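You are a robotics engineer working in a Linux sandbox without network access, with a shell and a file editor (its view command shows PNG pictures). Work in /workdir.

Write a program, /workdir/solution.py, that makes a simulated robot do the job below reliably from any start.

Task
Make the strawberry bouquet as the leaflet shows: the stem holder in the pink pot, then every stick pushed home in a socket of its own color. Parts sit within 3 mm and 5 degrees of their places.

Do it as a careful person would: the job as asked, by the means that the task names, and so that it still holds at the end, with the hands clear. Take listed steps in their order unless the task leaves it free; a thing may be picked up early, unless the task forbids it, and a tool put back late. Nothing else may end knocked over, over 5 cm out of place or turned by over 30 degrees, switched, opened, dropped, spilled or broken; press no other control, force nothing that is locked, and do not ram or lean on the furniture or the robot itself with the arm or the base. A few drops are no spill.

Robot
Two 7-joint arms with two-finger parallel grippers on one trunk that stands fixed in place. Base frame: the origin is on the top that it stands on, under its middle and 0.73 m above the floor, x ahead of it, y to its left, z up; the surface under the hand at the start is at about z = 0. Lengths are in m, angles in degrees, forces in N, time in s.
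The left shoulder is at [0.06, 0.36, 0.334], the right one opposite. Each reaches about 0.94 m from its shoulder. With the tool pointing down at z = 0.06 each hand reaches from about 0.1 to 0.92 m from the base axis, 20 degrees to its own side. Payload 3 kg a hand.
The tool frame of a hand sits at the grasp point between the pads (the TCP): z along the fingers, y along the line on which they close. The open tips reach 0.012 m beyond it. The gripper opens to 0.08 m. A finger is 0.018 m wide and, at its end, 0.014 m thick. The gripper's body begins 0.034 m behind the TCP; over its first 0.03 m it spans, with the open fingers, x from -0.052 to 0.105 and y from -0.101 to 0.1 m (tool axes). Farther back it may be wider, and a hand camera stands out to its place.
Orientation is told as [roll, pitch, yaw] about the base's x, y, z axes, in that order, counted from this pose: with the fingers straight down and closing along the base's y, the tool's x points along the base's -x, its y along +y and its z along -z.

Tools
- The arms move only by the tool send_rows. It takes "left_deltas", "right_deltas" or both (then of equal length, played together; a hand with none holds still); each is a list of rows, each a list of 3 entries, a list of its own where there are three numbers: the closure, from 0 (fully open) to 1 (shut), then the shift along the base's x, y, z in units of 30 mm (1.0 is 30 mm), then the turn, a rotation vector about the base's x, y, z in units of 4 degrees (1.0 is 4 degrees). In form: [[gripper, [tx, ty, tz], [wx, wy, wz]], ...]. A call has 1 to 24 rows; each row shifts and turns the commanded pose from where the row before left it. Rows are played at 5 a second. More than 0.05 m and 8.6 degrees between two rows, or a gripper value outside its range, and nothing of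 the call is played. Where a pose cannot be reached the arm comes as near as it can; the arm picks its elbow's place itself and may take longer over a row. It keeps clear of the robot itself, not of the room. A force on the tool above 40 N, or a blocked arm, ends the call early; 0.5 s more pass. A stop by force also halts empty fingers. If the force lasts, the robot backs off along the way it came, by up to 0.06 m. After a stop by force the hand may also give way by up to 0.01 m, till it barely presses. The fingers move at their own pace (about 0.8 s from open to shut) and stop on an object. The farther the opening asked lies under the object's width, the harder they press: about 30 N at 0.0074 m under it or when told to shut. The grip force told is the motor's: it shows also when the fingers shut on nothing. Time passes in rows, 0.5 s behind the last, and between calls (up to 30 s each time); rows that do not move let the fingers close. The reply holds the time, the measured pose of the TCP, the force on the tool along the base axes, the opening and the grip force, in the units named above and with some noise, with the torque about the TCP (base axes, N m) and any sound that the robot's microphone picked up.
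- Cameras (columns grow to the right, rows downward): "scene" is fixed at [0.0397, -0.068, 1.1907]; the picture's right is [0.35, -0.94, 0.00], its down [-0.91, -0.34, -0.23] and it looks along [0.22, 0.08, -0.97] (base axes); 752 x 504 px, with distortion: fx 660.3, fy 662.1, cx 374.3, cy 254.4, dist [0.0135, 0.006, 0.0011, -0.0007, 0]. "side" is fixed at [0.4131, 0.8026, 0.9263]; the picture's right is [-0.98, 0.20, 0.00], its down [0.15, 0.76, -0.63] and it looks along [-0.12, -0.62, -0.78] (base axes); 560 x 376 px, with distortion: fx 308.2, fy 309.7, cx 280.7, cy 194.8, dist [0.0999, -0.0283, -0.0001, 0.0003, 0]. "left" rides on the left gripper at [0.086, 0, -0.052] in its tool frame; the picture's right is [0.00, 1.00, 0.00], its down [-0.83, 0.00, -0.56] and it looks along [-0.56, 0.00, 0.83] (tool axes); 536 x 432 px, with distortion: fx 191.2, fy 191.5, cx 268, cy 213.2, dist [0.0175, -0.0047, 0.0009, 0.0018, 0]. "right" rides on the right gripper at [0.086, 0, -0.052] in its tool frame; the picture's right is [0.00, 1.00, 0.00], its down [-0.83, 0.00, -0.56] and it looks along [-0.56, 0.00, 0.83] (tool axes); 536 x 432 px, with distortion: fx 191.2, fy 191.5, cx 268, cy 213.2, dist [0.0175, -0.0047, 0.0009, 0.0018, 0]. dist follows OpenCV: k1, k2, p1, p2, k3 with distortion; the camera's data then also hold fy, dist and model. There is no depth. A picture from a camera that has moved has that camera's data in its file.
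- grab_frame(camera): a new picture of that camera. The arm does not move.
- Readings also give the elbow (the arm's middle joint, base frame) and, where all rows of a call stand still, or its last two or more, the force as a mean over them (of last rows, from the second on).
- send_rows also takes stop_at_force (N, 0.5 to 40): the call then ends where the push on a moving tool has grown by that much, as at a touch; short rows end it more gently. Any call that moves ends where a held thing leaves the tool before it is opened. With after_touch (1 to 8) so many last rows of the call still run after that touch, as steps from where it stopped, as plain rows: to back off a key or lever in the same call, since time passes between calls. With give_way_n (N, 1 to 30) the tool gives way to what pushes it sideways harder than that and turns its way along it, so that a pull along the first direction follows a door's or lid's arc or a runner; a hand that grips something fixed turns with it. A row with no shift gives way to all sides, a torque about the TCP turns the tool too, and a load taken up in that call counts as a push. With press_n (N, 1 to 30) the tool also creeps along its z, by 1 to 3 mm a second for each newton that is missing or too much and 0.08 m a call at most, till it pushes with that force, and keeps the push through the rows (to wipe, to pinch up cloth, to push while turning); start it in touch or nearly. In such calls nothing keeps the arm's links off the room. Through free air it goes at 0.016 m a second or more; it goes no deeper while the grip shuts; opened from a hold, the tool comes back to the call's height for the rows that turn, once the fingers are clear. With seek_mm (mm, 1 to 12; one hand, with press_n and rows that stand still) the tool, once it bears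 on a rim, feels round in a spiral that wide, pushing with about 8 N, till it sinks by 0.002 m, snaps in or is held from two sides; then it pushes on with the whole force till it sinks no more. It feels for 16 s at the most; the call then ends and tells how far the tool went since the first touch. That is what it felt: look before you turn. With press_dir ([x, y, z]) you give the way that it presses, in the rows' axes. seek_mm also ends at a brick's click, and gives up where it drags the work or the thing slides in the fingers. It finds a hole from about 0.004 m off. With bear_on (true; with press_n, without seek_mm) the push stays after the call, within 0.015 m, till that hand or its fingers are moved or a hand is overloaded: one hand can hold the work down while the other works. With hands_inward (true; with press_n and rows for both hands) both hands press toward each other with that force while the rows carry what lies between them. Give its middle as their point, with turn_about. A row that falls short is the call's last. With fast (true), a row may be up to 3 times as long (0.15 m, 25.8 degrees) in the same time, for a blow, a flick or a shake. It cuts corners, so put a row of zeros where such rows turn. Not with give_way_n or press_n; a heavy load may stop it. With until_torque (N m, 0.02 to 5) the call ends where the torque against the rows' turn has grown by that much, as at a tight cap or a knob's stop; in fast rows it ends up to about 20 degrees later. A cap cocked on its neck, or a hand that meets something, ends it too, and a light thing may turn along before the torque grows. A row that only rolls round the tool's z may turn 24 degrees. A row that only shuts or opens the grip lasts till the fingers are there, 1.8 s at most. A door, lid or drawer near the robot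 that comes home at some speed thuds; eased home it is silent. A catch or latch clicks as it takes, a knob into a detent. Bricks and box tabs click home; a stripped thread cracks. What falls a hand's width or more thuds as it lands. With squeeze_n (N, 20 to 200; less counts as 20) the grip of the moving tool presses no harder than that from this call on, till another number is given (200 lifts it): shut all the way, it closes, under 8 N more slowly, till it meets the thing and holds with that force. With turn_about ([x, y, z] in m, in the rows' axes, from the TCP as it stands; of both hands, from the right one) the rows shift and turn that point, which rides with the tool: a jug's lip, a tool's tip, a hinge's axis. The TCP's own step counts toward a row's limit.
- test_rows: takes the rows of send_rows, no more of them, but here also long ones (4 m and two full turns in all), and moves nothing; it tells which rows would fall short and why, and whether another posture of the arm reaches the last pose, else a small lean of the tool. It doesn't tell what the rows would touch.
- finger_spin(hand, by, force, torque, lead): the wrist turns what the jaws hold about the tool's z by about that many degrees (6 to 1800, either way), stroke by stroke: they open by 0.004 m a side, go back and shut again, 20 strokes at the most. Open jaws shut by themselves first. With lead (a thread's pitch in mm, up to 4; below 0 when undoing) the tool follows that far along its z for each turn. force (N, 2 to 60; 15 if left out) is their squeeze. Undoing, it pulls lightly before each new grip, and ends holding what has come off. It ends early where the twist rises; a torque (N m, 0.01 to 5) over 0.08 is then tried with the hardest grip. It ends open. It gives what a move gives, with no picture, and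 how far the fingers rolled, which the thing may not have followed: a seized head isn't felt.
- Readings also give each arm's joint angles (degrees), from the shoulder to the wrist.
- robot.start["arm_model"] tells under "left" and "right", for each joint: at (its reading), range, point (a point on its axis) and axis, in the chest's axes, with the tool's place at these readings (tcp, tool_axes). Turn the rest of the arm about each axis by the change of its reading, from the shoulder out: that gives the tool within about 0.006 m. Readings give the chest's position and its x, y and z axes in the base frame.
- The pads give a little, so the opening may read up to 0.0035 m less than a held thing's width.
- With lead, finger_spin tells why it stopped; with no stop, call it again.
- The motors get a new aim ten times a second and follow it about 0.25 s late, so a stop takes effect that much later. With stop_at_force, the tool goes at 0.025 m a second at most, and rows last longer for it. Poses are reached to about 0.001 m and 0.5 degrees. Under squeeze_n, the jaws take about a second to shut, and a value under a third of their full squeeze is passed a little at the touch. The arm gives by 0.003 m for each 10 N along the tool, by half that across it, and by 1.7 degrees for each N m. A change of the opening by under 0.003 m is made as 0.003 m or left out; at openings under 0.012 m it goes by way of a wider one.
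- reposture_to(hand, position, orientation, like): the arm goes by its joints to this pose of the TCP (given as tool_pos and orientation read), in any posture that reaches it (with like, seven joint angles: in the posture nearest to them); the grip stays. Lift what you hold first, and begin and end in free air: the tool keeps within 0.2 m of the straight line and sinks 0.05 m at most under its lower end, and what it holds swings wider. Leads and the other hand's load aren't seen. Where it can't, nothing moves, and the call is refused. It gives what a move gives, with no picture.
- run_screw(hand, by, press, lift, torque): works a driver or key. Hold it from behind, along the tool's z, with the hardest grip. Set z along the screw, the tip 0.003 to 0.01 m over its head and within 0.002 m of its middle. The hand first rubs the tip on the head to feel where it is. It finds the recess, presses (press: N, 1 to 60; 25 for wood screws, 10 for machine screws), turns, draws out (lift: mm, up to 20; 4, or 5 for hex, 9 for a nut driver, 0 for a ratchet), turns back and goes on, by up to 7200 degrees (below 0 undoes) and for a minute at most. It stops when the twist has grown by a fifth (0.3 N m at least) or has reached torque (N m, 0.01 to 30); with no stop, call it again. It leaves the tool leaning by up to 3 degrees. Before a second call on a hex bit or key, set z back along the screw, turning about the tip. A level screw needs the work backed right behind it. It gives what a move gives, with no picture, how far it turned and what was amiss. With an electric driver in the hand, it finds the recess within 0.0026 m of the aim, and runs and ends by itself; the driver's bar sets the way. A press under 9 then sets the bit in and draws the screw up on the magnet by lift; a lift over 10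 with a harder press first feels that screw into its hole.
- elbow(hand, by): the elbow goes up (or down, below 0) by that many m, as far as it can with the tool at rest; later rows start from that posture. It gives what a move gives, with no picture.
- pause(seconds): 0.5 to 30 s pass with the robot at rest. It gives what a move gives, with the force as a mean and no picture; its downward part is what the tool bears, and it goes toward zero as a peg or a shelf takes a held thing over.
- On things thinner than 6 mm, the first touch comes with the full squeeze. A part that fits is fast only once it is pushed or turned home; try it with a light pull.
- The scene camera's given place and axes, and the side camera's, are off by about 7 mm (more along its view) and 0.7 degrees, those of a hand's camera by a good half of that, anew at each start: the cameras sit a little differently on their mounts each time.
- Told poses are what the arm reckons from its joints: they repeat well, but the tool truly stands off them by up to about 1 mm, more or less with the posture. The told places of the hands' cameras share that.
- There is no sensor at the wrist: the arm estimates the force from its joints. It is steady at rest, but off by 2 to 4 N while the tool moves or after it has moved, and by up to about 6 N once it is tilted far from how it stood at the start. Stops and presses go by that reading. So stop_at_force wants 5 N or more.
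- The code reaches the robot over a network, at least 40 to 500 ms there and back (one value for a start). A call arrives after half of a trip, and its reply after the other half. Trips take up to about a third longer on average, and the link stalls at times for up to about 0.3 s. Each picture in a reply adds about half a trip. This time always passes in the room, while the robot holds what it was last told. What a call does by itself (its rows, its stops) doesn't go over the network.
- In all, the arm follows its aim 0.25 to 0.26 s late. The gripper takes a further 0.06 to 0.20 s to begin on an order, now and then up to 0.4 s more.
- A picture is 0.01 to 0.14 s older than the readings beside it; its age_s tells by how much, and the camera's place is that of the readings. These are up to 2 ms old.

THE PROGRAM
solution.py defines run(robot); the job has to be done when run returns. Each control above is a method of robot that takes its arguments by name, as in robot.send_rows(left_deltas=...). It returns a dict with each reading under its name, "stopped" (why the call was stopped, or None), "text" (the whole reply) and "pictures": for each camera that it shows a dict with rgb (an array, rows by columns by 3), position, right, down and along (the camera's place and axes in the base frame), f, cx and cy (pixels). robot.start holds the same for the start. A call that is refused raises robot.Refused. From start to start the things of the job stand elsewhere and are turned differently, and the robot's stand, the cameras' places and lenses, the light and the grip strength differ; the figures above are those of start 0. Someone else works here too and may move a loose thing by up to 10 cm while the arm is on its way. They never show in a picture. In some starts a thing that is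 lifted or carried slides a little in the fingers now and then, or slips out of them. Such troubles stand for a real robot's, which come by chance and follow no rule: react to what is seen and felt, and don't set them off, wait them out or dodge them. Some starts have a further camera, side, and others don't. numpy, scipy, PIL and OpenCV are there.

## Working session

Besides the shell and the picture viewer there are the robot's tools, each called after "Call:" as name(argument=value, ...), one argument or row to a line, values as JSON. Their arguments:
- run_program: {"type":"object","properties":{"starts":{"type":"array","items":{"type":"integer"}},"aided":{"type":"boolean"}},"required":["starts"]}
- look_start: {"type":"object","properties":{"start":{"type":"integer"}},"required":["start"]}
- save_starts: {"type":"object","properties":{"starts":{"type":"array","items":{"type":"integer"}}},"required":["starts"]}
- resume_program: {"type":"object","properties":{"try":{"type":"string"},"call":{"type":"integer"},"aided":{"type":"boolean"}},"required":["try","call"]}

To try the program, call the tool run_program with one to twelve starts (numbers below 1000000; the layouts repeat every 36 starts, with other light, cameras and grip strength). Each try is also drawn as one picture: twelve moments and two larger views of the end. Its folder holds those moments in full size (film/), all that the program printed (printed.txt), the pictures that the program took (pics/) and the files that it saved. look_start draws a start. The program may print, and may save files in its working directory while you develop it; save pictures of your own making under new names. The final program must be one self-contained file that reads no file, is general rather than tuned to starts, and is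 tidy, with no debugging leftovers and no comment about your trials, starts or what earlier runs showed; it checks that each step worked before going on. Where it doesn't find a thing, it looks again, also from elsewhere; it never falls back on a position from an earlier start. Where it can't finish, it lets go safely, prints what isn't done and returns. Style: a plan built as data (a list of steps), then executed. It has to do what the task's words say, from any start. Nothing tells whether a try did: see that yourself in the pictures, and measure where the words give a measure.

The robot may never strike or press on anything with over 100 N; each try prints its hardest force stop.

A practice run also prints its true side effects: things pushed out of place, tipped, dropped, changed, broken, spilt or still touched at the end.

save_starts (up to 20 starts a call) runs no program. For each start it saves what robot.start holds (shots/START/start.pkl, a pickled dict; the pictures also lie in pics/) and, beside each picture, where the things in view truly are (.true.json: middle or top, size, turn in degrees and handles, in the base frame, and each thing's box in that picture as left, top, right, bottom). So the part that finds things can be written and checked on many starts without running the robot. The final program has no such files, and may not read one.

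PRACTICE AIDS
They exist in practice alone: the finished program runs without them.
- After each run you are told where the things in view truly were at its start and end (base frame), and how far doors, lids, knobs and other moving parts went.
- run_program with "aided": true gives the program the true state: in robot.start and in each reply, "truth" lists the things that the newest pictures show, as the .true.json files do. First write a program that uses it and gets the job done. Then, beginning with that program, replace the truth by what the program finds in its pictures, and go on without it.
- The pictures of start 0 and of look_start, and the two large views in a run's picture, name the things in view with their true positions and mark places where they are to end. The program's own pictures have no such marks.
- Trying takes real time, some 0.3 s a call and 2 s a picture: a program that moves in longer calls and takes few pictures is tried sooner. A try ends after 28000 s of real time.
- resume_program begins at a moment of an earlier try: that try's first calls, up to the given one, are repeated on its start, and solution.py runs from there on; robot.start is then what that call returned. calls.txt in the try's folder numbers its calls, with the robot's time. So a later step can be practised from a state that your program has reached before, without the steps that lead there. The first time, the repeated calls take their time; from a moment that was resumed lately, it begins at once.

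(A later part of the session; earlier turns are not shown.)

Call:
run_program(
  starts=[8952,7185,5371,6390,5145,3262,9250,4959,2204,841],
)

```text
start 8952: the program ran to its end; ended at 1060 s after 649 calls; force stops 0; side effects: none; picture: runs/054_start8952/film.png
truly, at the start (base frame, m): pink pot middle [0.256, -0.011, 0.038], turned 68.0 degrees; stem holder middle [0.44, 0.122, 0.028], turned -90.0 degrees; gold strawberry skewer middle [0.329, -0.291, 0.077], turned 121.0 degrees; white strawberry skewer middle [0.251, -0.19, 0.023], turned 131.0 degrees; white strawberry skewer middle [0.27, -0.291, 0.077], turned 18.0 degrees; white strawberry skewer middle [0.272, -0.351, 0.077], turned -60.0 degrees; white strawberry skewer middle [0.36, -0.143, 0.022], turned -69.0 degrees; pink strawberry skewer middle [0.305, 0.374, 0.023], turned 108.0 degrees; pink strawberry skewer middle [0.272, 0.271, 0.063], turned -98.0 degrees; pink strawberry skewer middle [0.338, 0.282, 0.052], turned -89.0 degrees; pink strawberry skewer middle [0.27, 0.149, 0.063], turned -6.0 degrees; pink strawberry skewer middle [0.332, 0.331, 0.063], turned 132.0 degrees; pink strawberry skewer middle [0.333, 0.269, 0.063], turned -128.0 degrees; pink strawberry skewer middle [0.33, 0.211, 0.063], turned -84.0 degrees; pink strawberry skewer middle [0.33, 0.15, 0.063], turned -115.0 degrees; chocolate heart pick middle [0.331, -0.348, 0.084], turned 92.0 degrees
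truly, at the end (base frame, m): pink pot middle [0.256, -0.011, 0.038], turned 68.0 degrees; stem holder middle [0.256, -0.012, 0.078], turned 37.0 degrees; gold strawberry skewer middle [0.259, -0.013, 0.15], turned -112.0 degrees; white strawberry skewer middle [0.262, 0.029, 0.124], turned 60.0 degrees; white strawberry skewer middle [0.215, -0.005, 0.124], turned -58.0 degrees; white strawberry skewer middle [0.25, -0.052, 0.124], turned 6.0 degrees; white strawberry skewer middle [0.297, -0.018, 0.124], turned 71.0 degrees; pink strawberry skewer middle [0.273, -0.08, 0.106], turned 14.0 degrees; pink strawberry skewer middle [0.316, -0.047, 0.106], turned -121.0 degrees; pink strawberry skewer middle [0.188, -0.028, 0.106], turned -78.0 degrees; pink strawberry skewer middle [0.324, 0.006, 0.106], turned -69.0 degrees; pink strawberry skewer middle [0.196, 0.025, 0.106], turned -123.0 degrees; pink strawberry skewer middle [0.239, 0.057, 0.106], turned -85.0 degrees; pink strawberry skewer middle [0.292, 0.049, 0.106], turned -95.0 degrees; pink strawberry skewer middle [0.22, -0.071, 0.106], turned -66.0 degrees; chocolate heart pick middle [0.291, -0.059, 0.129], turned 38.0 degrees
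Another way is needed: the stick has slid in the fingers.
Another way is needed: the stick has turned in the fingers.
Another way is needed: the stick cannot be made out between the hands.
Another way is needed: the stick has slid in the fingers.
Another way is needed: the stick has slid in the fingers.

start 7185: the program ran to its end; ended at 1176 s after 729 calls; force stops 0; side effects: none; picture: runs/054_start7185/film.png
truly, at the start (base frame, m): pink pot middle [0.256, -0.04, 0.038], turned 114.0 degrees; stem holder middle [0.422, 0.063, 0.028], turned -87.0 degrees; gold strawberry skewer middle [0.329, -0.29, 0.077], turned 121.0 degrees; white strawberry skewer middle [0.27, -0.23, 0.077], turned 175.0 degrees; white strawberry skewer middle [0.27, -0.291, 0.077], turned 18.0 degrees; white strawberry skewer middle [0.272, -0.351, 0.077], turned -60.0 degrees; white strawberry skewer middle [0.253, -0.168, 0.022], turned -30.0 degrees; pink strawberry skewer middle [0.25, 0.351, 0.063], turned -111.0 degrees; pink strawberry skewer middle [0.255, 0.293, 0.063], turned -95.0 degrees; pink strawberry skewer middle [0.258, 0.231, 0.063], turned 150.0 degrees; pink strawberry skewer middle [0.26, 0.171, 0.063], turned -3.0 degrees; pink strawberry skewer middle [0.31, 0.356, 0.063], turned 134.0 degrees; pink strawberry skewer middle [0.313, 0.294, 0.063], turned -126.0 degrees; pink strawberry skewer middle [0.316, 0.236, 0.063], turned -81.0 degrees; pink strawberry skewer middle [0.274, 0.081, 0.023], turned -74.0 degrees; chocolate heart pick middle [0.331, -0.348, 0.084], turned 92.0 degrees
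truly, at the end (base frame, m): pink pot middle [0.256, -0.04, 0.038], turned 114.0 degrees; stem holder middle [0.255, -0.04, 0.078], turned -148.0 degrees; gold strawberry skewer middle [0.255, -0.042, 0.15], turned 115.0 degrees; white strawberry skewer middle [0.215, -0.03, 0.124], turned -114.0 degrees; white strawberry skewer middle [0.246, -0.08, 0.124], turned 177.0 degrees; white strawberry skewer middle [0.296, -0.048, 0.124], turned -67.0 degrees; white strawberry skewer middle [0.264, 0.001, 0.124], turned 89.0 degrees; pink strawberry skewer middle [0.267, -0.108, 0.106], turned 157.0 degrees; pink strawberry skewer middle [0.312, -0.08, 0.106], turned -80.0 degrees; pink strawberry skewer middle [0.243, 0.029, 0.106], turned 9.0 degrees; pink strawberry skewer middle [0.198, 0.001, 0.106], turned -78.0 degrees; pink strawberry skewer middle [0.324, -0.028, 0.106], turned 120.0 degrees; pink strawberry skewer middle [0.295, 0.018, 0.106], turned -23.0 degrees; pink strawberry skewer middle [0.186, -0.051, 0.106], turned -153.0 degrees; pink strawberry skewer middle [0.215, -0.097, 0.106], turned -27.0 degrees; chocolate heart pick middle [0.287, -0.089, 0.129], turned 33.0 degrees
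Another way is needed: the stick has slid in the fingers.
Another way is needed: the stick cannot be made out between the hands.
Another way is needed: the stick has slid in the fingers.
Another way is needed: the stick has turned in the fingers.
Another way is needed: the stick has turned in the fingers.
Another way is needed: the stick has slid in the fingers.
Another way is needed: the stick has slid in the fingers.
Another way is needed: the stick has slid in the fingers.
Another way is needed: the stick has slid in the fingers.
Another way is needed: the stick has slid in the fingers.
Another way is needed: the stick has turned in the fingers.
Another way is needed: the stick has turned in the fingers.
Another way is needed: the stick cannot be made out between the hands.

start 5371: the program ran to its end; ended at 1350 s after 797 calls; force stops 0; side effects: none; picture: runs/054_start5371/film.png
truly, at the start (base frame, m): pink pot middle [0.247, -0.028, 0.038], turned 83.0 degrees; stem holder middle [0.429, 0.085, 0.028], turned -90.0 degrees; gold strawberry skewer middle [0.329, -0.341, 0.077], turned 121.0 degrees; white strawberry skewer middle [0.27, -0.28, 0.077], turned 175.0 degrees; white strawberry skewer middle [0.216, -0.278, 0.022], turned -155.0 degrees; white strawberry skewer middle [0.272, -0.401, 0.077], turned -60.0 degrees; white strawberry skewer middle [0.323, -0.227, 0.022], turned 128.0 degrees; pink strawberry skewer middle [0.259, 0.289, 0.063], turned -116.0 degrees; pink strawberry skewer middle [0.258, 0.231, 0.063], turned -100.0 degrees; pink strawberry skewer middle [0.256, 0.168, 0.063], turned 145.0 degrees; pink strawberry skewer middle [0.252, 0.108, 0.063], turned -8.0 degrees; pink strawberry skewer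 middle [0.319, 0.288, 0.063], turned 129.0 degrees; pink strawberry skewer middle [0.316, 0.226, 0.063], turned -132.0 degrees; pink strawberry skewer middle [0.313, 0.168, 0.063], turned -86.0 degrees; pink strawberry skewer middle [0.311, 0.106, 0.063], turned -117.0 degrees; chocolate heart pick middle [0.231, -0.216, 0.006], turned -174.0 degrees
truly, at the end (base frame, m): pink pot middle [0.247, -0.028, 0.038], turned 83.0 degrees; stem holder middle [0.246, -0.027, 0.078], turned -61.0 degrees; gold strawberry skewer middle [0.248, -0.029, 0.15], turned 150.0 degrees; white strawberry skewer middle [0.206, -0.016, 0.124], turned 71.0 degrees; white strawberry skewer middle [0.258, 0.013, 0.124], turned 26.0 degrees; white strawberry skewer middle [0.235, -0.067, 0.124], turned -167.0 degrees; white strawberry skewer middle [0.286, -0.039, 0.124], turned -101.0 degrees; pink strawberry skewer middle [0.29, 0.028, 0.106], turned -158.0 degrees; pink strawberry skewer middle [0.239, 0.043, 0.106], turned -156.0 degrees; pink strawberry skewer middle [0.177, -0.035, 0.106], turned 96.0 degrees; pink strawberry skewer middle [0.203, -0.082, 0.106], turned 125.0 degrees; pink strawberry skewer middle [0.192, 0.017, 0.106], turned -121.0 degrees; pink strawberry skewer middle [0.316, -0.019, 0.106], turned 166.0 degrees; pink strawberry skewer middle [0.301, -0.07, 0.106], turned -154.0 degrees; pink strawberry skewer middle [0.255, -0.097, 0.106], turned 120.0 degrees; chocolate heart pick middle [0.298, 0.002, 0.129], turned -61.0 degrees
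Another way is needed: the stick has slid in the fingers.
Another way is needed: the stick has slid in the fingers.
Another way is needed: the stick cannot be made out between the hands.
Another way is needed: the stick cannot be made out between the hands.
Another way is needed: the stick has turned in the fingers.
Another way is needed: the stick has turned in the fingers.
Another way is needed: the stick cannot be made out between the hands.
Another way is needed: the stick has turned in the fingers.
Another way is needed: the stick has turned in the fingers.
Another way is needed: the stick cannot be made out between the hands.
Another way is needed: the stick has slid in the fingers.
Setback: the stick is not seen standing in its socket.
Another way is needed: the stick has slid in the fingers.
Another way is needed: the stick has slid in the fingers.
Another way is needed: the stick cannot be made out between the hands.

start 6390: the program ran to its end; ended at 1197 s after 683 calls; force stops 0; side effects: none; picture: runs/054_start6390/film.png
truly, at the start (base frame, m): pink pot middle [0.292, -0.028, 0.038], turned 84.0 degrees; stem holder middle [0.447, 0.082, 0.028], turned -87.0 degrees; gold strawberry skewer middle [0.27, -0.291, 0.058], turned -30.0 degrees; white strawberry skewer middle [0.14, -0.064, 0.022], turned -137.0 degrees; white strawberry skewer middle [0.364, -0.144, 0.022], turned -58.0 degrees; white strawberry skewer middle [0.272, -0.351, 0.077], turned -60.0 degrees; white strawberry skewer middle [0.33, -0.229, 0.077], turned 124.0 degrees; pink strawberry skewer middle [0.27, 0.33, 0.063], turned -114.0 degrees; pink strawberry skewer middle [0.272, 0.271, 0.063], turned -98.0 degrees; pink strawberry skewer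 middle [0.322, 0.334, 0.051], turned 162.0 degrees; pink strawberry skewer middle [0.244, 0.081, 0.023], turned -104.0 degrees; pink strawberry skewer middle [0.563, 0.513, 0.02], turned -46.0 degrees; pink strawberry skewer middle [0.333, 0.272, 0.063], turned -129.0 degrees; pink strawberry skewer middle [0.33, 0.211, 0.063], turned -84.0 degrees; pink strawberry skewer middle [0.447, 0.414, 0.012], turned 10.0 degrees; chocolate heart pick middle [0.331, -0.348, 0.084], turned 92.0 degrees
truly, at the end (base frame, m): pink pot middle [0.292, -0.028, 0.038], turned 84.0 degrees; stem holder middle [0.292, -0.028, 0.078], turned 135.0 degrees; gold strawberry skewer middle [0.294, -0.03, 0.15], turned -51.0 degrees; white strawberry skewer middle [0.291, 0.013, 0.124], turned -70.0 degrees; white strawberry skewer middle [0.333, -0.028, 0.124], turned 175.0 degrees; white strawberry skewer middle [0.292, -0.07, 0.124], turned 14.0 degrees; white strawberry skewer middle [0.25, -0.029, 0.124], turned 168.0 degrees; pink strawberry skewer middle [0.356, -0.001, 0.106], turned -81.0 degrees; pink strawberry skewer middle [0.356, -0.055, 0.106], turned -3.0 degrees; pink strawberry skewer middle [0.228, -0.056, 0.106], turned 147.0 degrees; pink strawberry skewer middle [0.266, -0.093, 0.106], turned 118.0 degrees; pink strawberry skewer middle [0.265, 0.036, 0.106], turned 147.0 degrees; pink strawberry skewer middle [0.319, -0.093, 0.106], turned -172.0 degrees; pink strawberry skewer middle [0.227, -0.002, 0.106], turned -159.0 degrees; pink strawberry skewer middle [0.318, 0.036, 0.106], turned 13.0 degrees; chocolate heart pick middle [0.333, 0.014, 0.129], turned 137.0 degrees
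Another way is needed: the left hand was held up (refused: out of reach).
Another way is needed: the stick has slid in the fingers.
Another way is needed: the stick has turned in the fingers.
Another way is needed: the stick is not where it was between the hands.

start 5145: the program ran to its end; ended at 1474 s after 852 calls; force stops 0; side effects: none; picture: runs/054_start5145/film.png
truly, at the start (base frame, m): pink pot middle [0.249, -0.032, 0.038], turned -111.0 degrees; stem holder middle [0.449, 0.11, 0.028], turned -90.0 degrees; gold strawberry skewer middle [0.496, 0.089, 0.017], turned -14.0 degrees; white strawberry skewer middle [0.368, -0.169, 0.022], turned 132.0 degrees; white strawberry skewer middle [0.27, -0.291, 0.077], turned 18.0 degrees; white strawberry skewer middle [0.272, -0.351, 0.077], turned -60.0 degrees; white strawberry skewer middle [0.33, -0.229, 0.077], turned 124.0 degrees; pink strawberry skewer middle [0.226, 0.37, 0.026], turned 101.0 degrees; pink strawberry skewer middle [0.272, 0.271, 0.063], turned -98.0 degrees; pink strawberry skewer middle [0.273, 0.21, 0.063], turned 153.0 degrees; pink strawberry skewer middle [0.326, 0.079, 0.023], turned -91.0 degrees; pink strawberry skewer middle [0.33, 0.331, 0.063], turned 131.0 degrees; pink strawberry skewer middle [0.406, 0.283, 0.023], turned -26.0 degrees; pink strawberry skewer middle [0.241, 0.174, 0.042], turned -108.0 degrees; pink strawberry skewer middle [0.194, 0.101, 0.023], turned -28.0 degrees; chocolate heart pick middle [0.266, -0.184, 0.006], turned -66.0 degrees
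truly, at the end (base frame, m): pink pot middle [0.249, -0.032, 0.038], turned -111.0 degrees; stem holder middle [0.248, -0.032, 0.078], turned 119.0 degrees; gold strawberry skewer middle [0.25, -0.029, 0.15], turned 15.0 degrees; white strawberry skewer middle [0.259, 0.008, 0.124], turned 68.0 degrees; white strawberry skewer middle [0.288, -0.043, 0.124], turned -44.0 degrees; white strawberry skewer middle [0.237, -0.072, 0.124], turned -169.0 degrees; white strawberry skewer middle [0.208, -0.021, 0.124], turned 137.0 degrees; pink strawberry skewer middle [0.256, -0.101, 0.106], turned 62.0 degrees; pink strawberry skewer middle [0.24, 0.038, 0.106], turned -49.0 degrees; pink strawberry skewer middle [0.292, 0.023, 0.106], turned 175.0 degrees; pink strawberry skewer middle [0.318, -0.023, 0.106], turned -111.0 degrees; pink strawberry skewer middle [0.193, 0.012, 0.106], turned -93.0 degrees; pink strawberry skewer middle [0.179, -0.04, 0.106], turned -103.0 degrees; pink strawberry skewer middle [0.303, -0.075, 0.106], turned 6.0 degrees; pink strawberry skewer middle [0.205, -0.087, 0.106], turned 0.0 degrees; chocolate heart pick middle [0.197, -0.061, 0.129], turned 119.0 degrees
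Another way is needed: the stick has turned in the fingers.
Another way is needed: the stick has turned in the fingers.
Another way is needed: the stick has turned in the fingers.
Another way is needed: the stick has turned in the fingers.
Another way is needed: the stick has turned in the fingers.
Another way is needed: the stick has slid in the fingers.
Another way is needed: the stick has slid in the fingers.
Another way is needed: the stick has slid in the fingers.
Another way is needed: the stick has turned in the fingers.
Setback: the left hand was held up (the arm took another posture).
Another way is needed: the stick has turned in the fingers.
Another way is needed: the stick has slid in the fingers.

start 3262: the program ran to its end; ended at 2192 s after 1242 calls; force stops 0; side effects: none; picture: runs/054_start3262/film.png
truly, at the start (base frame, m): pink pot middle [0.316, -0.097, 0.038], turned -90.0 degrees; stem holder middle [0.449, 0.06, 0.028], turned -90.0 degrees; gold strawberry skewer middle [0.21, -0.382, 0.02], turned 5.0 degrees; white strawberry skewer middle [0.31, -0.226, 0.022], turned 128.0 degrees; white strawberry skewer middle [0.27, -0.341, 0.077], turned 18.0 degrees; white strawberry skewer middle [0.272, -0.401, 0.077], turned -60.0 degrees; white strawberry skewer middle [0.33, -0.279, 0.077], turned 124.0 degrees; pink strawberry skewer middle [0.27, 0.28, 0.063], turned -114.0 degrees; pink strawberry skewer middle [0.272, 0.221, 0.063], turned -98.0 degrees; pink strawberry skewer middle [0.516, 0.252, 0.023], turned -63.0 degrees; pink strawberry skewer middle [0.339, 0.007, 0.022], turned 5.0 degrees; pink strawberry skewer middle [0.37, 0.324, 0.023], turned 43.0 degrees; pink strawberry skewer middle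 [0.408, 0.183, 0.023], turned -18.0 degrees; pink strawberry skewer middle [0.33, 0.161, 0.063], turned -84.0 degrees; pink strawberry skewer middle [0.317, 0.016, 0.012], turned -87.0 degrees; chocolate heart pick middle [0.221, -0.229, 0.006], turned 108.0 degrees
truly, at the end (base frame, m): pink pot middle [0.312, -0.098, 0.038], turned -86.0 degrees; stem holder middle [0.312, -0.098, 0.078], turned 94.0 degrees; gold strawberry skewer middle [0.311, -0.096, 0.15], turned -66.0 degrees; white strawberry skewer middle [0.343, -0.125, 0.124], turned -178.0 degrees; white strawberry skewer middle [0.285, -0.129, 0.124], turned 16.0 degrees; white strawberry skewer middle [0.28, -0.071, 0.124], turned 51.0 degrees; white strawberry skewer middle [0.339, -0.066, 0.124], turned 73.0 degrees; pink strawberry skewer middle [0.378, -0.119, 0.106], turned -149.0 degrees; pink strawberry skewer middle [0.343, -0.16, 0.106], turned -28.0 degrees; pink strawberry skewer middle [0.289, -0.164, 0.106], turned -67.0 degrees; pink strawberry skewer middle [0.333, -0.031, 0.106], turned -5.0 degrees; pink strawberry skewer middle [0.374, -0.066, 0.106], turned 113.0 degrees; pink strawberry skewer middle [0.249, -0.129, 0.106], turned -82.0 degrees; pink strawberry skewer middle [0.245, -0.076, 0.106], turned 70.0 degrees; pink strawberry skewer middle [0.28, -0.035, 0.106], turned 15.0 degrees; chocolate heart pick middle [0.253, -0.102, 0.129], turned -89.0 degrees
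Setback: a thing is not where it was seen.
Setback: the stick is not seen standing in its socket.
Setback: the stick is not seen standing in its socket.
Another way is needed: the stick has turned in the fingers.
Another way is needed: the stick has slid in the fingers.
Another way is needed: the stick cannot be made out between the hands.
Another way is needed: the stick does not find its socket.
Another way is needed: the stick has slid in the fingers.
Setback: the stick is not seen standing in its socket.
Another way is needed: the stick has slid in the fingers.
Another way is needed: the stick has slid in the fingers.
Another way is needed: the stick has slid in the fingers.
Another way is needed: the stick has slid in the fingers.
Another way is needed: the stick has slid in the fingers.

start 9250: the program ran to its end; ended at 1176 s after 717 calls; force stops 0; side effects: none; picture: runs/054_start9250/film.png
truly, at the start (base frame, m): pink pot middle [0.266, -0.053, 0.038], turned 92.0 degrees; stem holder middle [0.454, 0.093, 0.028], turned -101.0 degrees; gold strawberry skewer middle [0.329, -0.29, 0.077], turned 121.0 degrees; white strawberry skewer middle [0.211, -0.144, 0.022], turned 141.0 degrees; white strawberry skewer middle [0.24, -0.151, 0.022], turned 116.0 degrees; white strawberry skewer middle [0.272, -0.351, 0.077], turned -60.0 degrees; white strawberry skewer middle [0.506, -0.103, 0.037], turned 28.0 degrees; pink strawberry skewer middle [0.409, 0.502, 0.015], turned 148.0 degrees; pink strawberry skewer middle [0.272, 0.271, 0.063], turned -98.0 degrees; pink strawberry skewer middle [0.27, 0.211, 0.063], turned 148.0 degrees; pink strawberry skewer middle [0.27, 0.149, 0.063], turned -6.0 degrees; pink strawberry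 skewer middle [0.33, 0.331, 0.063], turned 131.0 degrees; pink strawberry skewer middle [0.378, 0.246, 0.023], turned -180.0 degrees; pink strawberry skewer middle [0.33, 0.211, 0.063], turned -84.0 degrees; pink strawberry skewer middle [0.253, 0.072, 0.023], turned -78.0 degrees; chocolate heart pick middle [0.331, -0.348, 0.084], turned 92.0 degrees
truly, at the end (base frame, m): pink pot middle [0.266, -0.053, 0.038], turned 92.0 degrees; stem holder middle [0.265, -0.053, 0.078], turned -179.0 degrees; gold strawberry skewer middle [0.263, -0.055, 0.15], turned 144.0 degrees; white strawberry skewer middle [0.294, -0.023, 0.124], turned -164.0 degrees; white strawberry skewer middle [0.295, -0.082, 0.124], turned -175.0 degrees; white strawberry skewer middle [0.236, -0.083, 0.124], turned -24.0 degrees; white strawberry skewer middle [0.235, -0.024, 0.124], turned 89.0 degrees; pink strawberry skewer middle [0.33, -0.079, 0.106], turned -79.0 degrees; pink strawberry skewer middle [0.237, 0.011, 0.106], turned -15.0 degrees; pink strawberry skewer middle [0.291, 0.012, 0.106], turned 150.0 degrees; pink strawberry skewer middle [0.329, -0.026, 0.106], turned -26.0 degrees; pink strawberry skewer middle [0.2, -0.026, 0.106], turned -128.0 degrees; pink strawberry skewer middle [0.239, -0.118, 0.106], turned -66.0 degrees; pink strawberry skewer middle [0.201, -0.081, 0.106], turned 131.0 degrees; pink strawberry skewer middle [0.293, -0.117, 0.106], turned -145.0 degrees; chocolate heart pick middle [0.324, -0.052, 0.129], turned 91.0 degrees
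Another way is needed: the stick cannot be made out between the hands.
Another way is needed: the stick cannot be made out between the hands.
Setback: the stick is not seen standing in its socket.
Another way is needed: the stick has slid in the fingers.

start 4959: the program ran to its end; ended at 1359 s after 778 calls; force stops 0; side effects: none; picture: runs/054_start4959/film.png
truly, at the start (base frame, m): pink pot middle [0.331, 0.06, 0.038], turned -90.0 degrees; stem holder middle [0.441, 0.223, 0.028], turned -84.0 degrees; gold strawberry skewer middle [0.215, -0.122, 0.022], turned -153.0 degrees; white strawberry skewer middle [0.336, -0.058, 0.022], turned -34.0 degrees; white strawberry skewer middle [0.218, 0.012, 0.023], turned -117.0 degrees; white strawberry skewer middle [0.141, -0.178, 0.022], turned -124.0 degrees; white strawberry skewer middle [0.33, -0.129, 0.077], turned 124.0 degrees; pink strawberry skewer middle [0.317, 0.489, 0.015], turned -58.0 degrees; pink strawberry skewer middle [0.272, 0.371, 0.063], turned -98.0 degrees; pink strawberry skewer middle [0.27, 0.311, 0.063], turned 148.0 degrees; pink strawberry skewer middle [0.27, 0.249, 0.063], turned -6.0 degrees; pink strawberry skewer middle [0.624, 0.562, 0.02], turned 114.0 degrees; pink strawberry skewer middle [0.33, 0.369, 0.063], turned -129.0 degrees; pink strawberry skewer middle [0.217, 0.19, 0.023], turned 23.0 degrees; pink strawberry skewer middle [0.424, 0.587, 0.02], turned -174.0 degrees; chocolate heart pick middle [0.331, -0.251, 0.084], turned 92.0 degrees
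truly, at the end (base frame, m): pink pot middle [0.331, 0.06, 0.038], turned -90.0 degrees; stem holder middle [0.331, 0.06, 0.078], turned 173.0 degrees; gold strawberry skewer middle [0.328, 0.061, 0.15], turned 89.0 degrees; white strawberry skewer middle [0.356, 0.027, 0.124], turned -60.0 degrees; white strawberry skewer middle [0.363, 0.085, 0.124], turned 43.0 degrees; white strawberry skewer middle [0.305, 0.092, 0.124], turned 81.0 degrees; white strawberry skewer middle [0.298, 0.034, 0.124], turned -146.0 degrees; pink strawberry skewer middle [0.365, 0.121, 0.106], turned -150.0 degrees; pink strawberry skewer middle [0.391, 0.025, 0.106], turned -125.0 degrees; pink strawberry skewer middle [0.398, 0.078, 0.106], turned -89.0 degrees; pink strawberry skewer middle [0.312, 0.127, 0.106], turned -144.0 degrees; pink strawberry skewer middle [0.263, 0.041, 0.106], turned 31.0 degrees; pink strawberry skewer middle [0.27, 0.094, 0.106], turned 13.0 degrees; pink strawberry skewer middle [0.349, -0.008, 0.106], turned 12.0 degrees; pink strawberry skewer middle [0.296, -0.001, 0.106], turned -73.0 degrees; chocolate heart pick middle [0.389, 0.052, 0.129], turned 82.0 degrees
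Another way is needed: the stick cannot be made out between the hands.
Another way is needed: the stick cannot be made out between the hands.
Another way is needed: the stick has slid in the fingers.
Another way is needed: the stick has slid in the fingers.
Another way is needed: the stick has slid in the fingers.
Another way is needed: the stick has slid in the fingers.
Another way is needed: the stick has slid in the fingers.
Setback: the stick is not seen standing in its socket.
Another way is needed: the right hand was held up (refused: it found no way there; nothing moved).
Another way is needed: the stick cannot be made out between the hands.
Another way is needed: the stick has turned in the fingers.
Another way is needed: the stick has turned in the fingers.

start 2204: the program ran to its end; ended at 1335 s after 821 calls; force stops 0; side effects: none; picture: runs/054_start2204/film.png
truly, at the start (base frame, m): pink pot middle [0.284, 0.084, 0.038], turned -84.0 degrees; stem holder middle [0.441, 0.218, 0.028], turned -91.0 degrees; gold strawberry skewer middle [0.508, 0.151, 0.02], turned 8.0 degrees; white strawberry skewer middle [0.12, -0.131, 0.022], turned -129.0 degrees; white strawberry skewer middle [0.27, -0.191, 0.077], turned 18.0 degrees; white strawberry skewer middle [0.272, -0.251, 0.077], turned -60.0 degrees; white strawberry skewer middle [0.241, -0.045, 0.022], turned -31.0 degrees; pink strawberry skewer middle [0.259, 0.462, 0.031], turned 135.0 degrees; pink strawberry skewer middle [0.272, 0.371, 0.063], turned -98.0 degrees; pink strawberry skewer middle [0.27, 0.311, 0.063], turned 148.0 degrees; pink strawberry skewer middle [0.27, 0.249, 0.063], turned -6.0 degrees; pink strawberry skewer middle [0.33, 0.431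, 0.063], turned 131.0 degrees; pink strawberry skewer middle [0.33, 0.369, 0.063], turned -129.0 degrees; pink strawberry skewer middle [0.262, 0.189, 0.023], turned -99.0 degrees; pink strawberry skewer middle [0.386, 0.248, 0.021], turned -21.0 degrees; chocolate heart pick middle [0.331, -0.248, 0.084], turned 92.0 degrees
truly, at the end (base frame, m): pink pot middle [0.315, 0.076, 0.038], turned -84.0 degrees; stem holder middle [0.314, 0.075, 0.078], turned -180.0 degrees; gold strawberry skewer middle [0.317, 0.075, 0.15], turned -25.0 degrees; white strawberry skewer middle [0.343, 0.105, 0.124], turned -118.0 degrees; white strawberry skewer middle [0.284, 0.045, 0.124], turned 111.0 degrees; white strawberry skewer middle [0.343, 0.046, 0.124], turned 93.0 degrees; white strawberry skewer middle [0.284, 0.104, 0.124], turned 142.0 degrees; pink strawberry skewer middle [0.378, 0.048, 0.106], turned 88.0 degrees; pink strawberry skewer middle [0.378, 0.102, 0.106], turned -54.0 degrees; pink strawberry skewer middle [0.249, 0.048, 0.106], turned 47.0 degrees; pink strawberry skewer middle [0.287, 0.14, 0.106], turned -137.0 degrees; pink strawberry skewer middle [0.287, 0.01, 0.106], turned -31.0 degrees; pink strawberry skewer middle [0.249, 0.101, 0.106], turned 34.0 degrees; pink strawberry skewer middle [0.343, 0.146, 0.088], turned 144.0 degrees; pink strawberry skewer middle [0.34, 0.011, 0.106], turned -91.0 degrees; chocolate heart pick middle [0.373, 0.075, 0.129], turned 90.0 degrees
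Setback: the left hand was held up (the arm took another posture).
Another way is needed: the stick has slid in the fingers.
Setback: the stick is not seen standing in its socket.
Another way is needed: the stick cannot be made out between the hands.
Another way is needed: the stick cannot be made out between the hands.

start 841: the program ran to its end; ended at 1188 s after 725 calls; force stops 0; side effects: none; picture: runs/054_start841/film.png
truly, at the start (base frame, m): pink pot middle [0.331, -0.04, 0.038], turned -90.0 degrees; stem holder middle [0.449, 0.11, 0.028], turned -90.0 degrees; gold strawberry skewer middle [0.334, -0.297, 0.077], turned 119.0 degrees; white strawberry skewer middle [0.208, -0.195, 0.022], turned 32.0 degrees; white strawberry skewer middle [0.275, -0.295, 0.077], turned 16.0 degrees; white strawberry skewer middle [0.275, -0.355, 0.077], turned -63.0 degrees; white strawberry skewer middle [0.309, -0.188, 0.026], turned 173.0 degrees; pink strawberry skewer middle [0.27, 0.329, 0.063], turned -114.0 degrees; pink strawberry skewer middle [0.27, 0.269, 0.063], turned -98.0 degrees; pink strawberry skewer middle [0.27, 0.21, 0.063], turned 148.0 degrees; pink strawberry skewer middle [0.22, 0.11, 0.023], turned -105.0 degrees; pink strawberry skewer middle [0.465, 0.386, 0.023], turned 92.0 degrees; pink strawberry skewer middle [0.351, 0.267, 0.064], turned 40.0 degrees; pink strawberry skewer middle [0.331, 0.209, 0.063], turned -84.0 degrees; pink strawberry skewer middle [0.354, 0.083, 0.021], turned 145.0 degrees; chocolate heart pick middle [0.333, -0.354, 0.084], turned 90.0 degrees
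truly, at the end (base frame, m): pink pot middle [0.331, -0.04, 0.038], turned -90.0 degrees; stem holder middle [0.33, -0.04, 0.078], turned 127.0 degrees; gold strawberry skewer middle [0.332, -0.037, 0.15], turned 0.0 degrees; white strawberry skewer middle [0.336, 0.001, 0.124], turned 89.0 degrees; white strawberry skewer middle [0.325, -0.081, 0.124], turned -177.0 degrees; white strawberry skewer middle [0.289, -0.034, 0.124], turned -118.0 degrees; white strawberry skewer middle [0.372, -0.046, 0.124], turned -175.0 degrees; pink strawberry skewer middle [0.318, 0.39, 0.063], turned -165.0 degrees; pink strawberry skewer middle [0.398, -0.023, 0.106], turned 13.0 degrees; pink strawberry skewer middle [0.27, -0.005, 0.106], turned 90.0 degrees; pink strawberry skewer middle [0.22, 0.11, 0.023], turned -105.0 degrees; pink strawberry skewer middle [0.465, 0.389, 0.023], turned 86.0 degrees; pink strawberry skewer middle [0.375, 0.303, 0.063], turned 20.0 degrees; pink strawberry skewer middle [0.263, -0.057, 0.106], turned 164.0 degrees; pink strawberry skewer middle [0.356, 0.08, 0.019], turned 143.0 degrees; chocolate heart pick middle [0.378, -0.004, 0.129], turned 127.0 degrees
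Another way is needed: the stick cannot be made out between the hands.
Another way is needed: the stick has turned in the fingers.
Another way is needed: the stick cannot be made out between the hands.
Another way is needed: the stick has turned in the fingers.
Another way is needed: the stick cannot be made out between the hands.
Another way is needed: the stick has slid in the fingers.
Another way is needed: the stick has slid in the fingers.
Another way is needed: the stick has turned in the fingers.
Another way is needed: the stick has slid in the fingers.
Setback: a thing is caught in its place.
Another way is needed: the stick has slid in the fingers.
Setback: a thing is caught in its place.
Setback: a thing is caught in its place.
Setback: a thing is caught in its place.
Not done: the last look over the bouquet.
Not done: 5 of the sockets for a pink strawberry are empty.
```

View /workdir/runs/054_start2204/film.png

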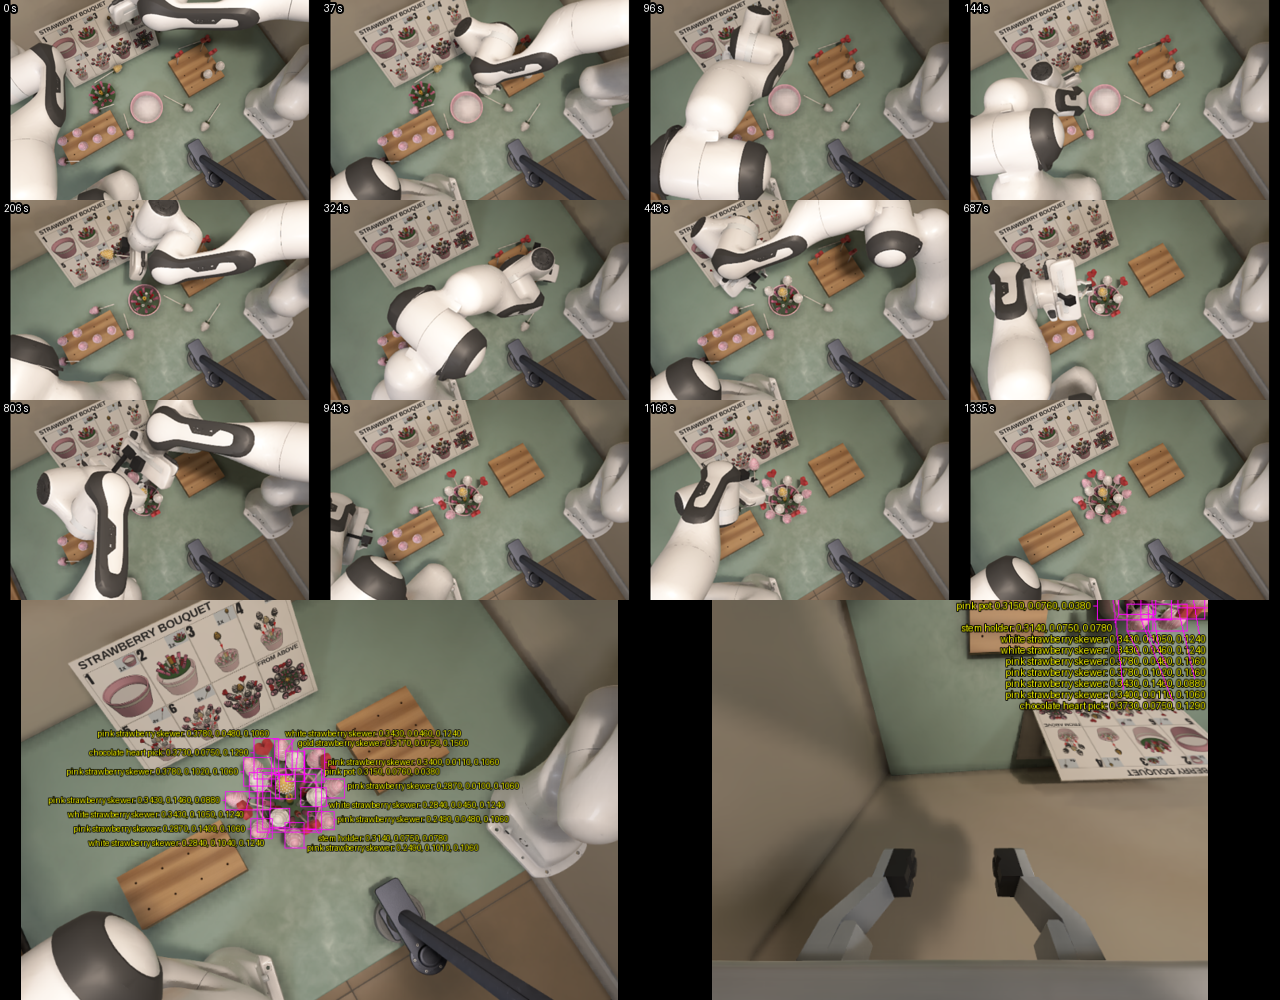

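```bash
cd /workdir; sed -n '/^class StickSearch/,$p' src/e_find.py; sed -n 95,135p src/c_things.py; sed -n '/^def make_holder/,/^def make_block/p' src/c_things.py; grep -n "def home_in" -A10 src/c_things.py; ls runs/054_start2204/pics | grep png | sort -n | tr '\n' ' '
```

```text
class StickSearch:
    """Finds the sticks one by one, the surest first; what is explained no longer counts as evidence."""

    def __init__(self, table, views, in_hand):
        self.table, self.views, self.in_hand = table, views, in_hand
        self.masks = masks_without(views, table.things(table.pot, *table.racks))
        self.explain(table.pot.position + rings([POT_RIM, (0.05, 0)]))

    def explain(self, points):
        for view, mask in zip(self.views, self.masks):
            view.paint(mask, points, 1)

    def missing(self, kind):
        return kind.count - sum(thing.kind is kind for thing in self.table.sticks + self.in_hand)

    def head_votes(self, sticks):
        """How much of each stick's head shows in its colour."""
        spots = np.array([place(stick.frame, stick.core) for stick in sticks])
        votes = fuse(self.views, spots, View.colours, self.masks)
        return votes[np.arange(len(sticks)), :, [SHADE[stick.kind.colour] for stick in sticks]].mean(1)

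    def shaft_votes(self, kind, head, axes):
        """How much a shaft shows behind the head, for each direction."""
        spots = head - axes[:, None] * span(28 * MM, kind.length - 4 * MM, 8 * MM)[:, None]
        votes = fuse(nearest_views(self.views, head), spots, View.lines)
        return np.sort(votes, 1)[:, :int(0.85 * votes.shape[1])].mean(1)

    def settle(self, stick):
        """The guess, turned and fitted to the pictures."""
        if stick.kind.flat:
            turned = [Stick(stick.kind, stick.frame @ pose(axes=spin(2, roll)), stick.rack, stick.socket)
                      for roll in np.arange(0, 180, 10) * DEG]
            stick = turned[np.argmax(self.head_votes(turned))]
        fit([stick], nearest_views(self.views, stick.position), (4, 2.5, 1.5))
        return stick

    def standing_guesses(self):
        guesses = [Stick(kind, self.table.home(socket), socket=socket)
                   for socket, (kind, _) in enumerate(SOCKETS) if self.table.seated]
        for rack, holes in zip(self.table.racks, RACK_HOLES):
            feet = grid(*[(np.arange(count) - (count - 1) / 2) * RACK_PITCH for count in holes], [RACK_FLOOR])
            guesses += [Stick(kind, rack.frame @ pose(foot + EZ * kind.length), rack)
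                        for foot in feet for kind in KINDS]
        return [self.settle(stick) for stick, vote in zip(guesses, self.head_votes(guesses)) if vote > 0.12]

    def loose_guesses(self, right, left):
        table, count = self.table, 6000
        plan = FLOOR_PLAN[FLOOR_PLAN[:, 0, 0] < table.front][:, (FLOOR_PLAN[0, :, 1] > right) & (FLOOR_PLAN[0, :, 1] < left)]
        heights = np.arange(6, 120, 8) * MM
        axes = heading(np.arange(count) * np.pi * (3 - 5 ** 0.5), np.arcsin(np.linspace(-0.65, 1, count)))
        x, y = np.meshgrid(*[np.arange(-8, 9) * CELL] * 2)
        kinds = [kind for kind in KINDS if self.missing(kind)]
        maps = [layer(self.views, height, [kind.colour for kind in kinds], self.masks, plan) for height in heights if kinds]
        for index, kind in enumerate(kinds):
            scores = np.array([contrast(one[..., index], band(x, y, 0, 14 * MM), band(x, y, 0.022, 0.032))
                               + cv2.blur(one[..., index], (5, 5)) for one in maps]) / 2
            peaks = np.argwhere((scores == ndimage.maximum_filter(scores, (5, 7, 7))) & (scores > 0.15))
            for level, row, column in sorted(peaks, key=lambda peak: -scores[tuple(peak)])[:self.missing(kind) + 4]:
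                head = plan[row, column] + EZ * heights[level]
                possible = axes[head[2] - axes[:, 2] * kind.length > -6 * MM]
                votes, tried = self.shaft_votes(kind, head, possible), np.zeros((1, 3))
                for apart in np.array([0, 12, 12, 35, 35, 60, 60]) * DEG:  # clutter gets many votes, so look far and wide
                    untried = votes * ((possible @ tried.T).max(1) < np.cos(apart))
                    if untried.max() > 0.6 * votes.max():
                        tried = np.vstack([tried, possible[np.argmax(untried)]])
                        yield self.settle(Stick(kind, pose(head, axes_from(tried[-1]))))

    def take_best(self, guesses, needed, wanted=lambda stick: True):
        """Takes over the guesses that the pictures bear out well enough."""
        sharp = {stick: 1 if stick.standing else np.sqrt(support(stick, nearest_views(self.views, stick.position)).prod())
                 for stick in guesses}
        while guesses := [stick for stick in guesses if self.missing(stick.kind) and wanted(stick)
                          and all(norm(stick.position - found.position) > 0.018 for found in self.table.sticks)]:
            scores = self.head_votes(guesses) * [sharp[stick] for stick in guesses]
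            if scores.max() < needed:
                return
            best = guesses[np.argmax(scores)]
            self.table.sticks.append(best)
            self.explain(place(best.frame, best.solids[0].points))

    def run(self, earlier):
        """It takes less to believe in as many planted sticks as the earlier table had."""
        standing = self.standing_guesses()
        self.take_best(standing, 0.45)
        self.take_best(standing, 0.15,
                       lambda stick: not stick.rack and self.table.planted(stick.kind) < earlier.planted(stick.kind))
        self.take_best(list(self.loose_guesses(self.table.right, self.table.left + 0.15)), 0.12)
        self.take_best(list(self.loose_guesses(self.table.left + 0.1, np.inf)), 0.2)


def read_table(views, in_hand, earlier):
    """A model of the table from the pictures of a survey; the cameras are trued up on the way."""
    table = Table(*green_extent(views))
    cameras = list({view.camera: None for view in views})
    find_furniture(table, views)
    things = [table.pot, table.leaflet] + table.racks
    fit(things, views, (7, 5, 3, 2), things + cameras)
    if all(thing.kind for thing in in_hand):
        find_holder(table, views, bare=not any(map(earlier.planted, KINDS)))
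        fit([table.holder], views, (3, 2, 1.5))
    StickSearch(table, views, in_hand).run(earlier)
    if sum(map(table.planted, KINDS)) < sum(map(earlier.planted, KINDS)) / 2 - 1:
        raise Setback("the bouquet cannot be made out")
    found = table.things(*table.next_door)
    fit(found, views, (2, 1.5), found + cameras + [view.wobble for view in views])
    return table


        return 12 * MM if self.flat else 34 * MM

    def mouths(self):
        """Frames of the sockets' mouths on the holder: z points out of the socket, y away from the middle."""
        azimuths = self.first_azimuth + np.arange(self.count) * 2 * np.pi / self.count
        return pose(heading(azimuths) * self.ring + EZ * self.height,
                    spin(2, azimuths - np.pi / 2) @ spin(0, -self.lean))


# In the order of the leaflet.
KINDS = (Kind("gold strawberry", 1, 114.2 * MM, "gold", "gold", 0, 55 * MM, 0, 0, 8.3 * MM),
         Kind("white strawberry", 4, 114 * MM, "white", "white", 25.8 * MM, 32.5 * MM, 16.7 * DEG, 45 * DEG, 6.1 * MM),
         Kind("chocolate heart", 4, 142 * MM, "red", "red", 36.4 * MM, 31.2 * MM, 22 * DEG, 0, 5 * MM, flat=True),
         Kind("pink strawberry", 8, 85.7 * MM, "pink", "rose", 50.5 * MM, 30.1 * MM, 32.3 * DEG, 22.5 * DEG, 5.5 * MM))
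SOCKETS = [(kind, mouth) for kind in KINDS for mouth in kind.mouths()]


class Stick(Thing):
    """Its frame sits in the head, with z from the tip to the head and y square to a heart's faces."""

    def __init__(self, kind, frame, rack=None, socket=None):
        self.kind, self.rack, self.socket = kind, rack, socket
        self.head = HEART_FILLING if kind.flat else BERRY_FILLING
        self.stem = balls(np.outer(span(-18 * MM, -kind.length, 5 * MM), EZ), SHAFT_RADIUS + 0.5 * MM)
        roll = 20 if kind.flat else 0.01
        super().__init__(frame, leeway(0.7, [2, 2, roll]) if self.standing else leeway(6, [8, 8, roll]),
                         (Solid(HEART if kind.flat else BERRY, kind.colour),), np.vstack([self.head, self.stem]))
        self.core = 0.7 * self.solids[0].points[np.linspace(0, len(self.solids[0].points) - 1, 20).astype(int)]
        self.shaft = ((20 if kind.flat else 25) * MM, kind.length - (SOCKET_DEPTH if self.standing else 0))
        if self.standing:
            self.hinge = pose(-EZ * kind.length)

    @property
    def standing(self):
        return bool(self.rack) or self.socket is not None

    @property
    def tip(self):
        return self.position - self.axis * self.kind.length


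def make_holder(frame):
    solids = [Solid(rings([(HOLDER_RADIUS, 0), (HOLDER_RADIUS, HOLDER_TOP)], 48), "leaf")]
    filling = [ring_of_balls(radius * MM, 3.5 * MM, 6 * MM) for radius in (50, 38, 24, 10)]
    for kind, mouth in SOCKETS:
        length = (kind.height - HOLDER_TOP) / np.cos(kind.lean)
        solids.append(Solid(place(mouth, rings([(kind.tube, 0), (kind.tube, -length)], 16)), kind.socket_colour))
        filling.append(place_balls(mouth, balls(np.outer(span(-3 * MM, -length, 6 * MM), EZ), kind.tube + 0.3 * MM)))
    return Thing(frame, SLIDING, tuple(solids), np.vstack(filling))


def home_in(holder, socket, sag=0.0):
    """The frame of a stick that is pushed home in the socket, and leans outward by so much more than the socket."""
    kind, mouth = SOCKETS[socket]
    return holder.frame @ mouth @ pose(-EZ * SOCKET_DEPTH, spin(0, -sag * (kind.lean > 0))) @ pose(EZ * kind.length)


def make_pot(frame):
    radius, height = POT_RIM
    filling = [ring_of_balls(radius - 4 * MM, height - 4 * MM, 5 * MM)]
    filling += [ring_of_balls(radius * wide - 12 * MM, height * high, 12 * MM)
                for wide, high in ((0.96, 0.7), (0.91, 0.45), (0.86, 0.18))]
    return Thing(frame, SLIDING, (Solid(rings([POT_RIM], 60), "pink"),), np.vstack(filling))


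def make_block(frame, size):
146:def home_in(holder, socket, sag=0.0):
147-    """The frame of a stick that is pushed home in the socket, and leans outward by so much more than the socket."""
148-    kind, mouth = SOCKETS[socket]
149-    return holder.frame @ mouth @ pose(-EZ * SOCKET_DEPTH, spin(0, -sag * (kind.lean > 0))) @ pose(EZ * kind.length)
150-
151-
152-def make_pot(frame):
153-    radius, height = POT_RIM
154-    filling = [ring_of_balls(radius - 4 * MM, height - 4 * MM, 5 * MM)]
155-    filling += [ring_of_balls(radius * wide - 12 * MM, height * high, 12 * MM)
156-                for wide, high in ((0.96, 0.7), (0.91, 0.45), (0.86, 0.18))]
000_left.png 000_right.png 000_scene.png 000_side.png 005_left.png 008_left.png 011_left.png 013_left.png 017_left.png 020_left.png 024_left.png 029_right.png 031_right.png 035_right.png 037_right.png 039_right.png 042_right.png 045_right.png 053_left.png 067_left.png 070_left.png 072_left.png 074_left.png 077_left.png 079_left.png 082_left.png 087_right.png 090_right.png 092_right.png 094_right.png 096_right.png 100_right.png 103_right.png 111_left.png 118_left.png 124_left.png 133_right.png 136_right.png 151_left.png 155_left.png 157_left.png 160_left.png 162_left.png 164_left.png 168_left.png 172_right.png 175_right.png 178_right.png 181_right.png 183_right.png 186_right.png 189_right.png 197_left.png 202_left.png 212_left.png 214_left.png 216_left.png 222_left.png 226_left.png 231_left.png 233_left.png 235_left.png 237_left.png 239_left.png 241_left.png 247_left.png 250_left.png 254_left.png 256_left.png 259_left.png 261_left.png 264_left.png 266_left.png 272_left.png 278_left.png 288_right.png 293_right.png 303_right.png 305_right.png 307_right.png 313_right.png 320_left.png 333_right.png 339_right.png 343_right.png 353_right.png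 358_right.png 360_right.png 366_right.png 370_right.png 374_right.png 376_right.png 378_right.png 380_right.png 386_right.png 388_right.png 393_right.png 399_left.png 404_left.png 406_left.png 408_left.png 410_left.png 412_left.png 414_left.png 419_left.png 422_left.png 427_left.png 429_left.png 431_left.png 433_left.png 435_left.png 437_left.png 442_left.png 447_right.png 450_right.png 458_left.png 460_left.png 475_right.png 479_right.png 481_right.png 491_right.png 496_right.png 498_right.png 501_right.png 503_right.png 505_right.png 510_right.png 514_right.png 516_right.png 530_left.png 535_left.png 545_left.png 548_left.png 550_left.png 555_left.png 558_left.png 560_left.png 562_left.png 564_left.png 567_left.png 570_left.png 574_left.png 578_right.png 580_right.png 583_right.png 586_right.png 589_right.png 592_right.png 596_right.png 603_right.png 607_right.png 609_right.png 611_right.png 613_right.png 617_right.png 619_right.png 624_right.png 631_left.png 635_left.png 637_left.png 639_left.png 641_left.png 646_left.png 648_left.png 653_left.png 660_right.png 665_right.png 667_right.png 669_right.png 671_right.png 677_right.png 679_right.png 684_right.png 692_right.png 696_right.png 698_right.png 701_right.png 703_right.png 708_right.png 710_right.png 715_right.png 720_right.png 724_right.png 726_right.png 728_right.png 730_right.png 733_right.png 736_right.png 741_right.png 747_left.png 756_right.png 758_right.png 762_right.png 765_right.png 773_right.png 776_right.png 784_right.png 787_right.png 789_right.png 794_right.png 799_left.png 801_left.png 812_right.png 817_right.png 825_right.png 830_right.png 832_right.png 837_right.png 841_left.png 844_left.png 847_left.png 849_left.png 852_left.png 855_left.png 858_left.png 861_right.png 863_right.png 866_right.png 869_right.png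 872_right.png 875_right.png 878_right.png 
```

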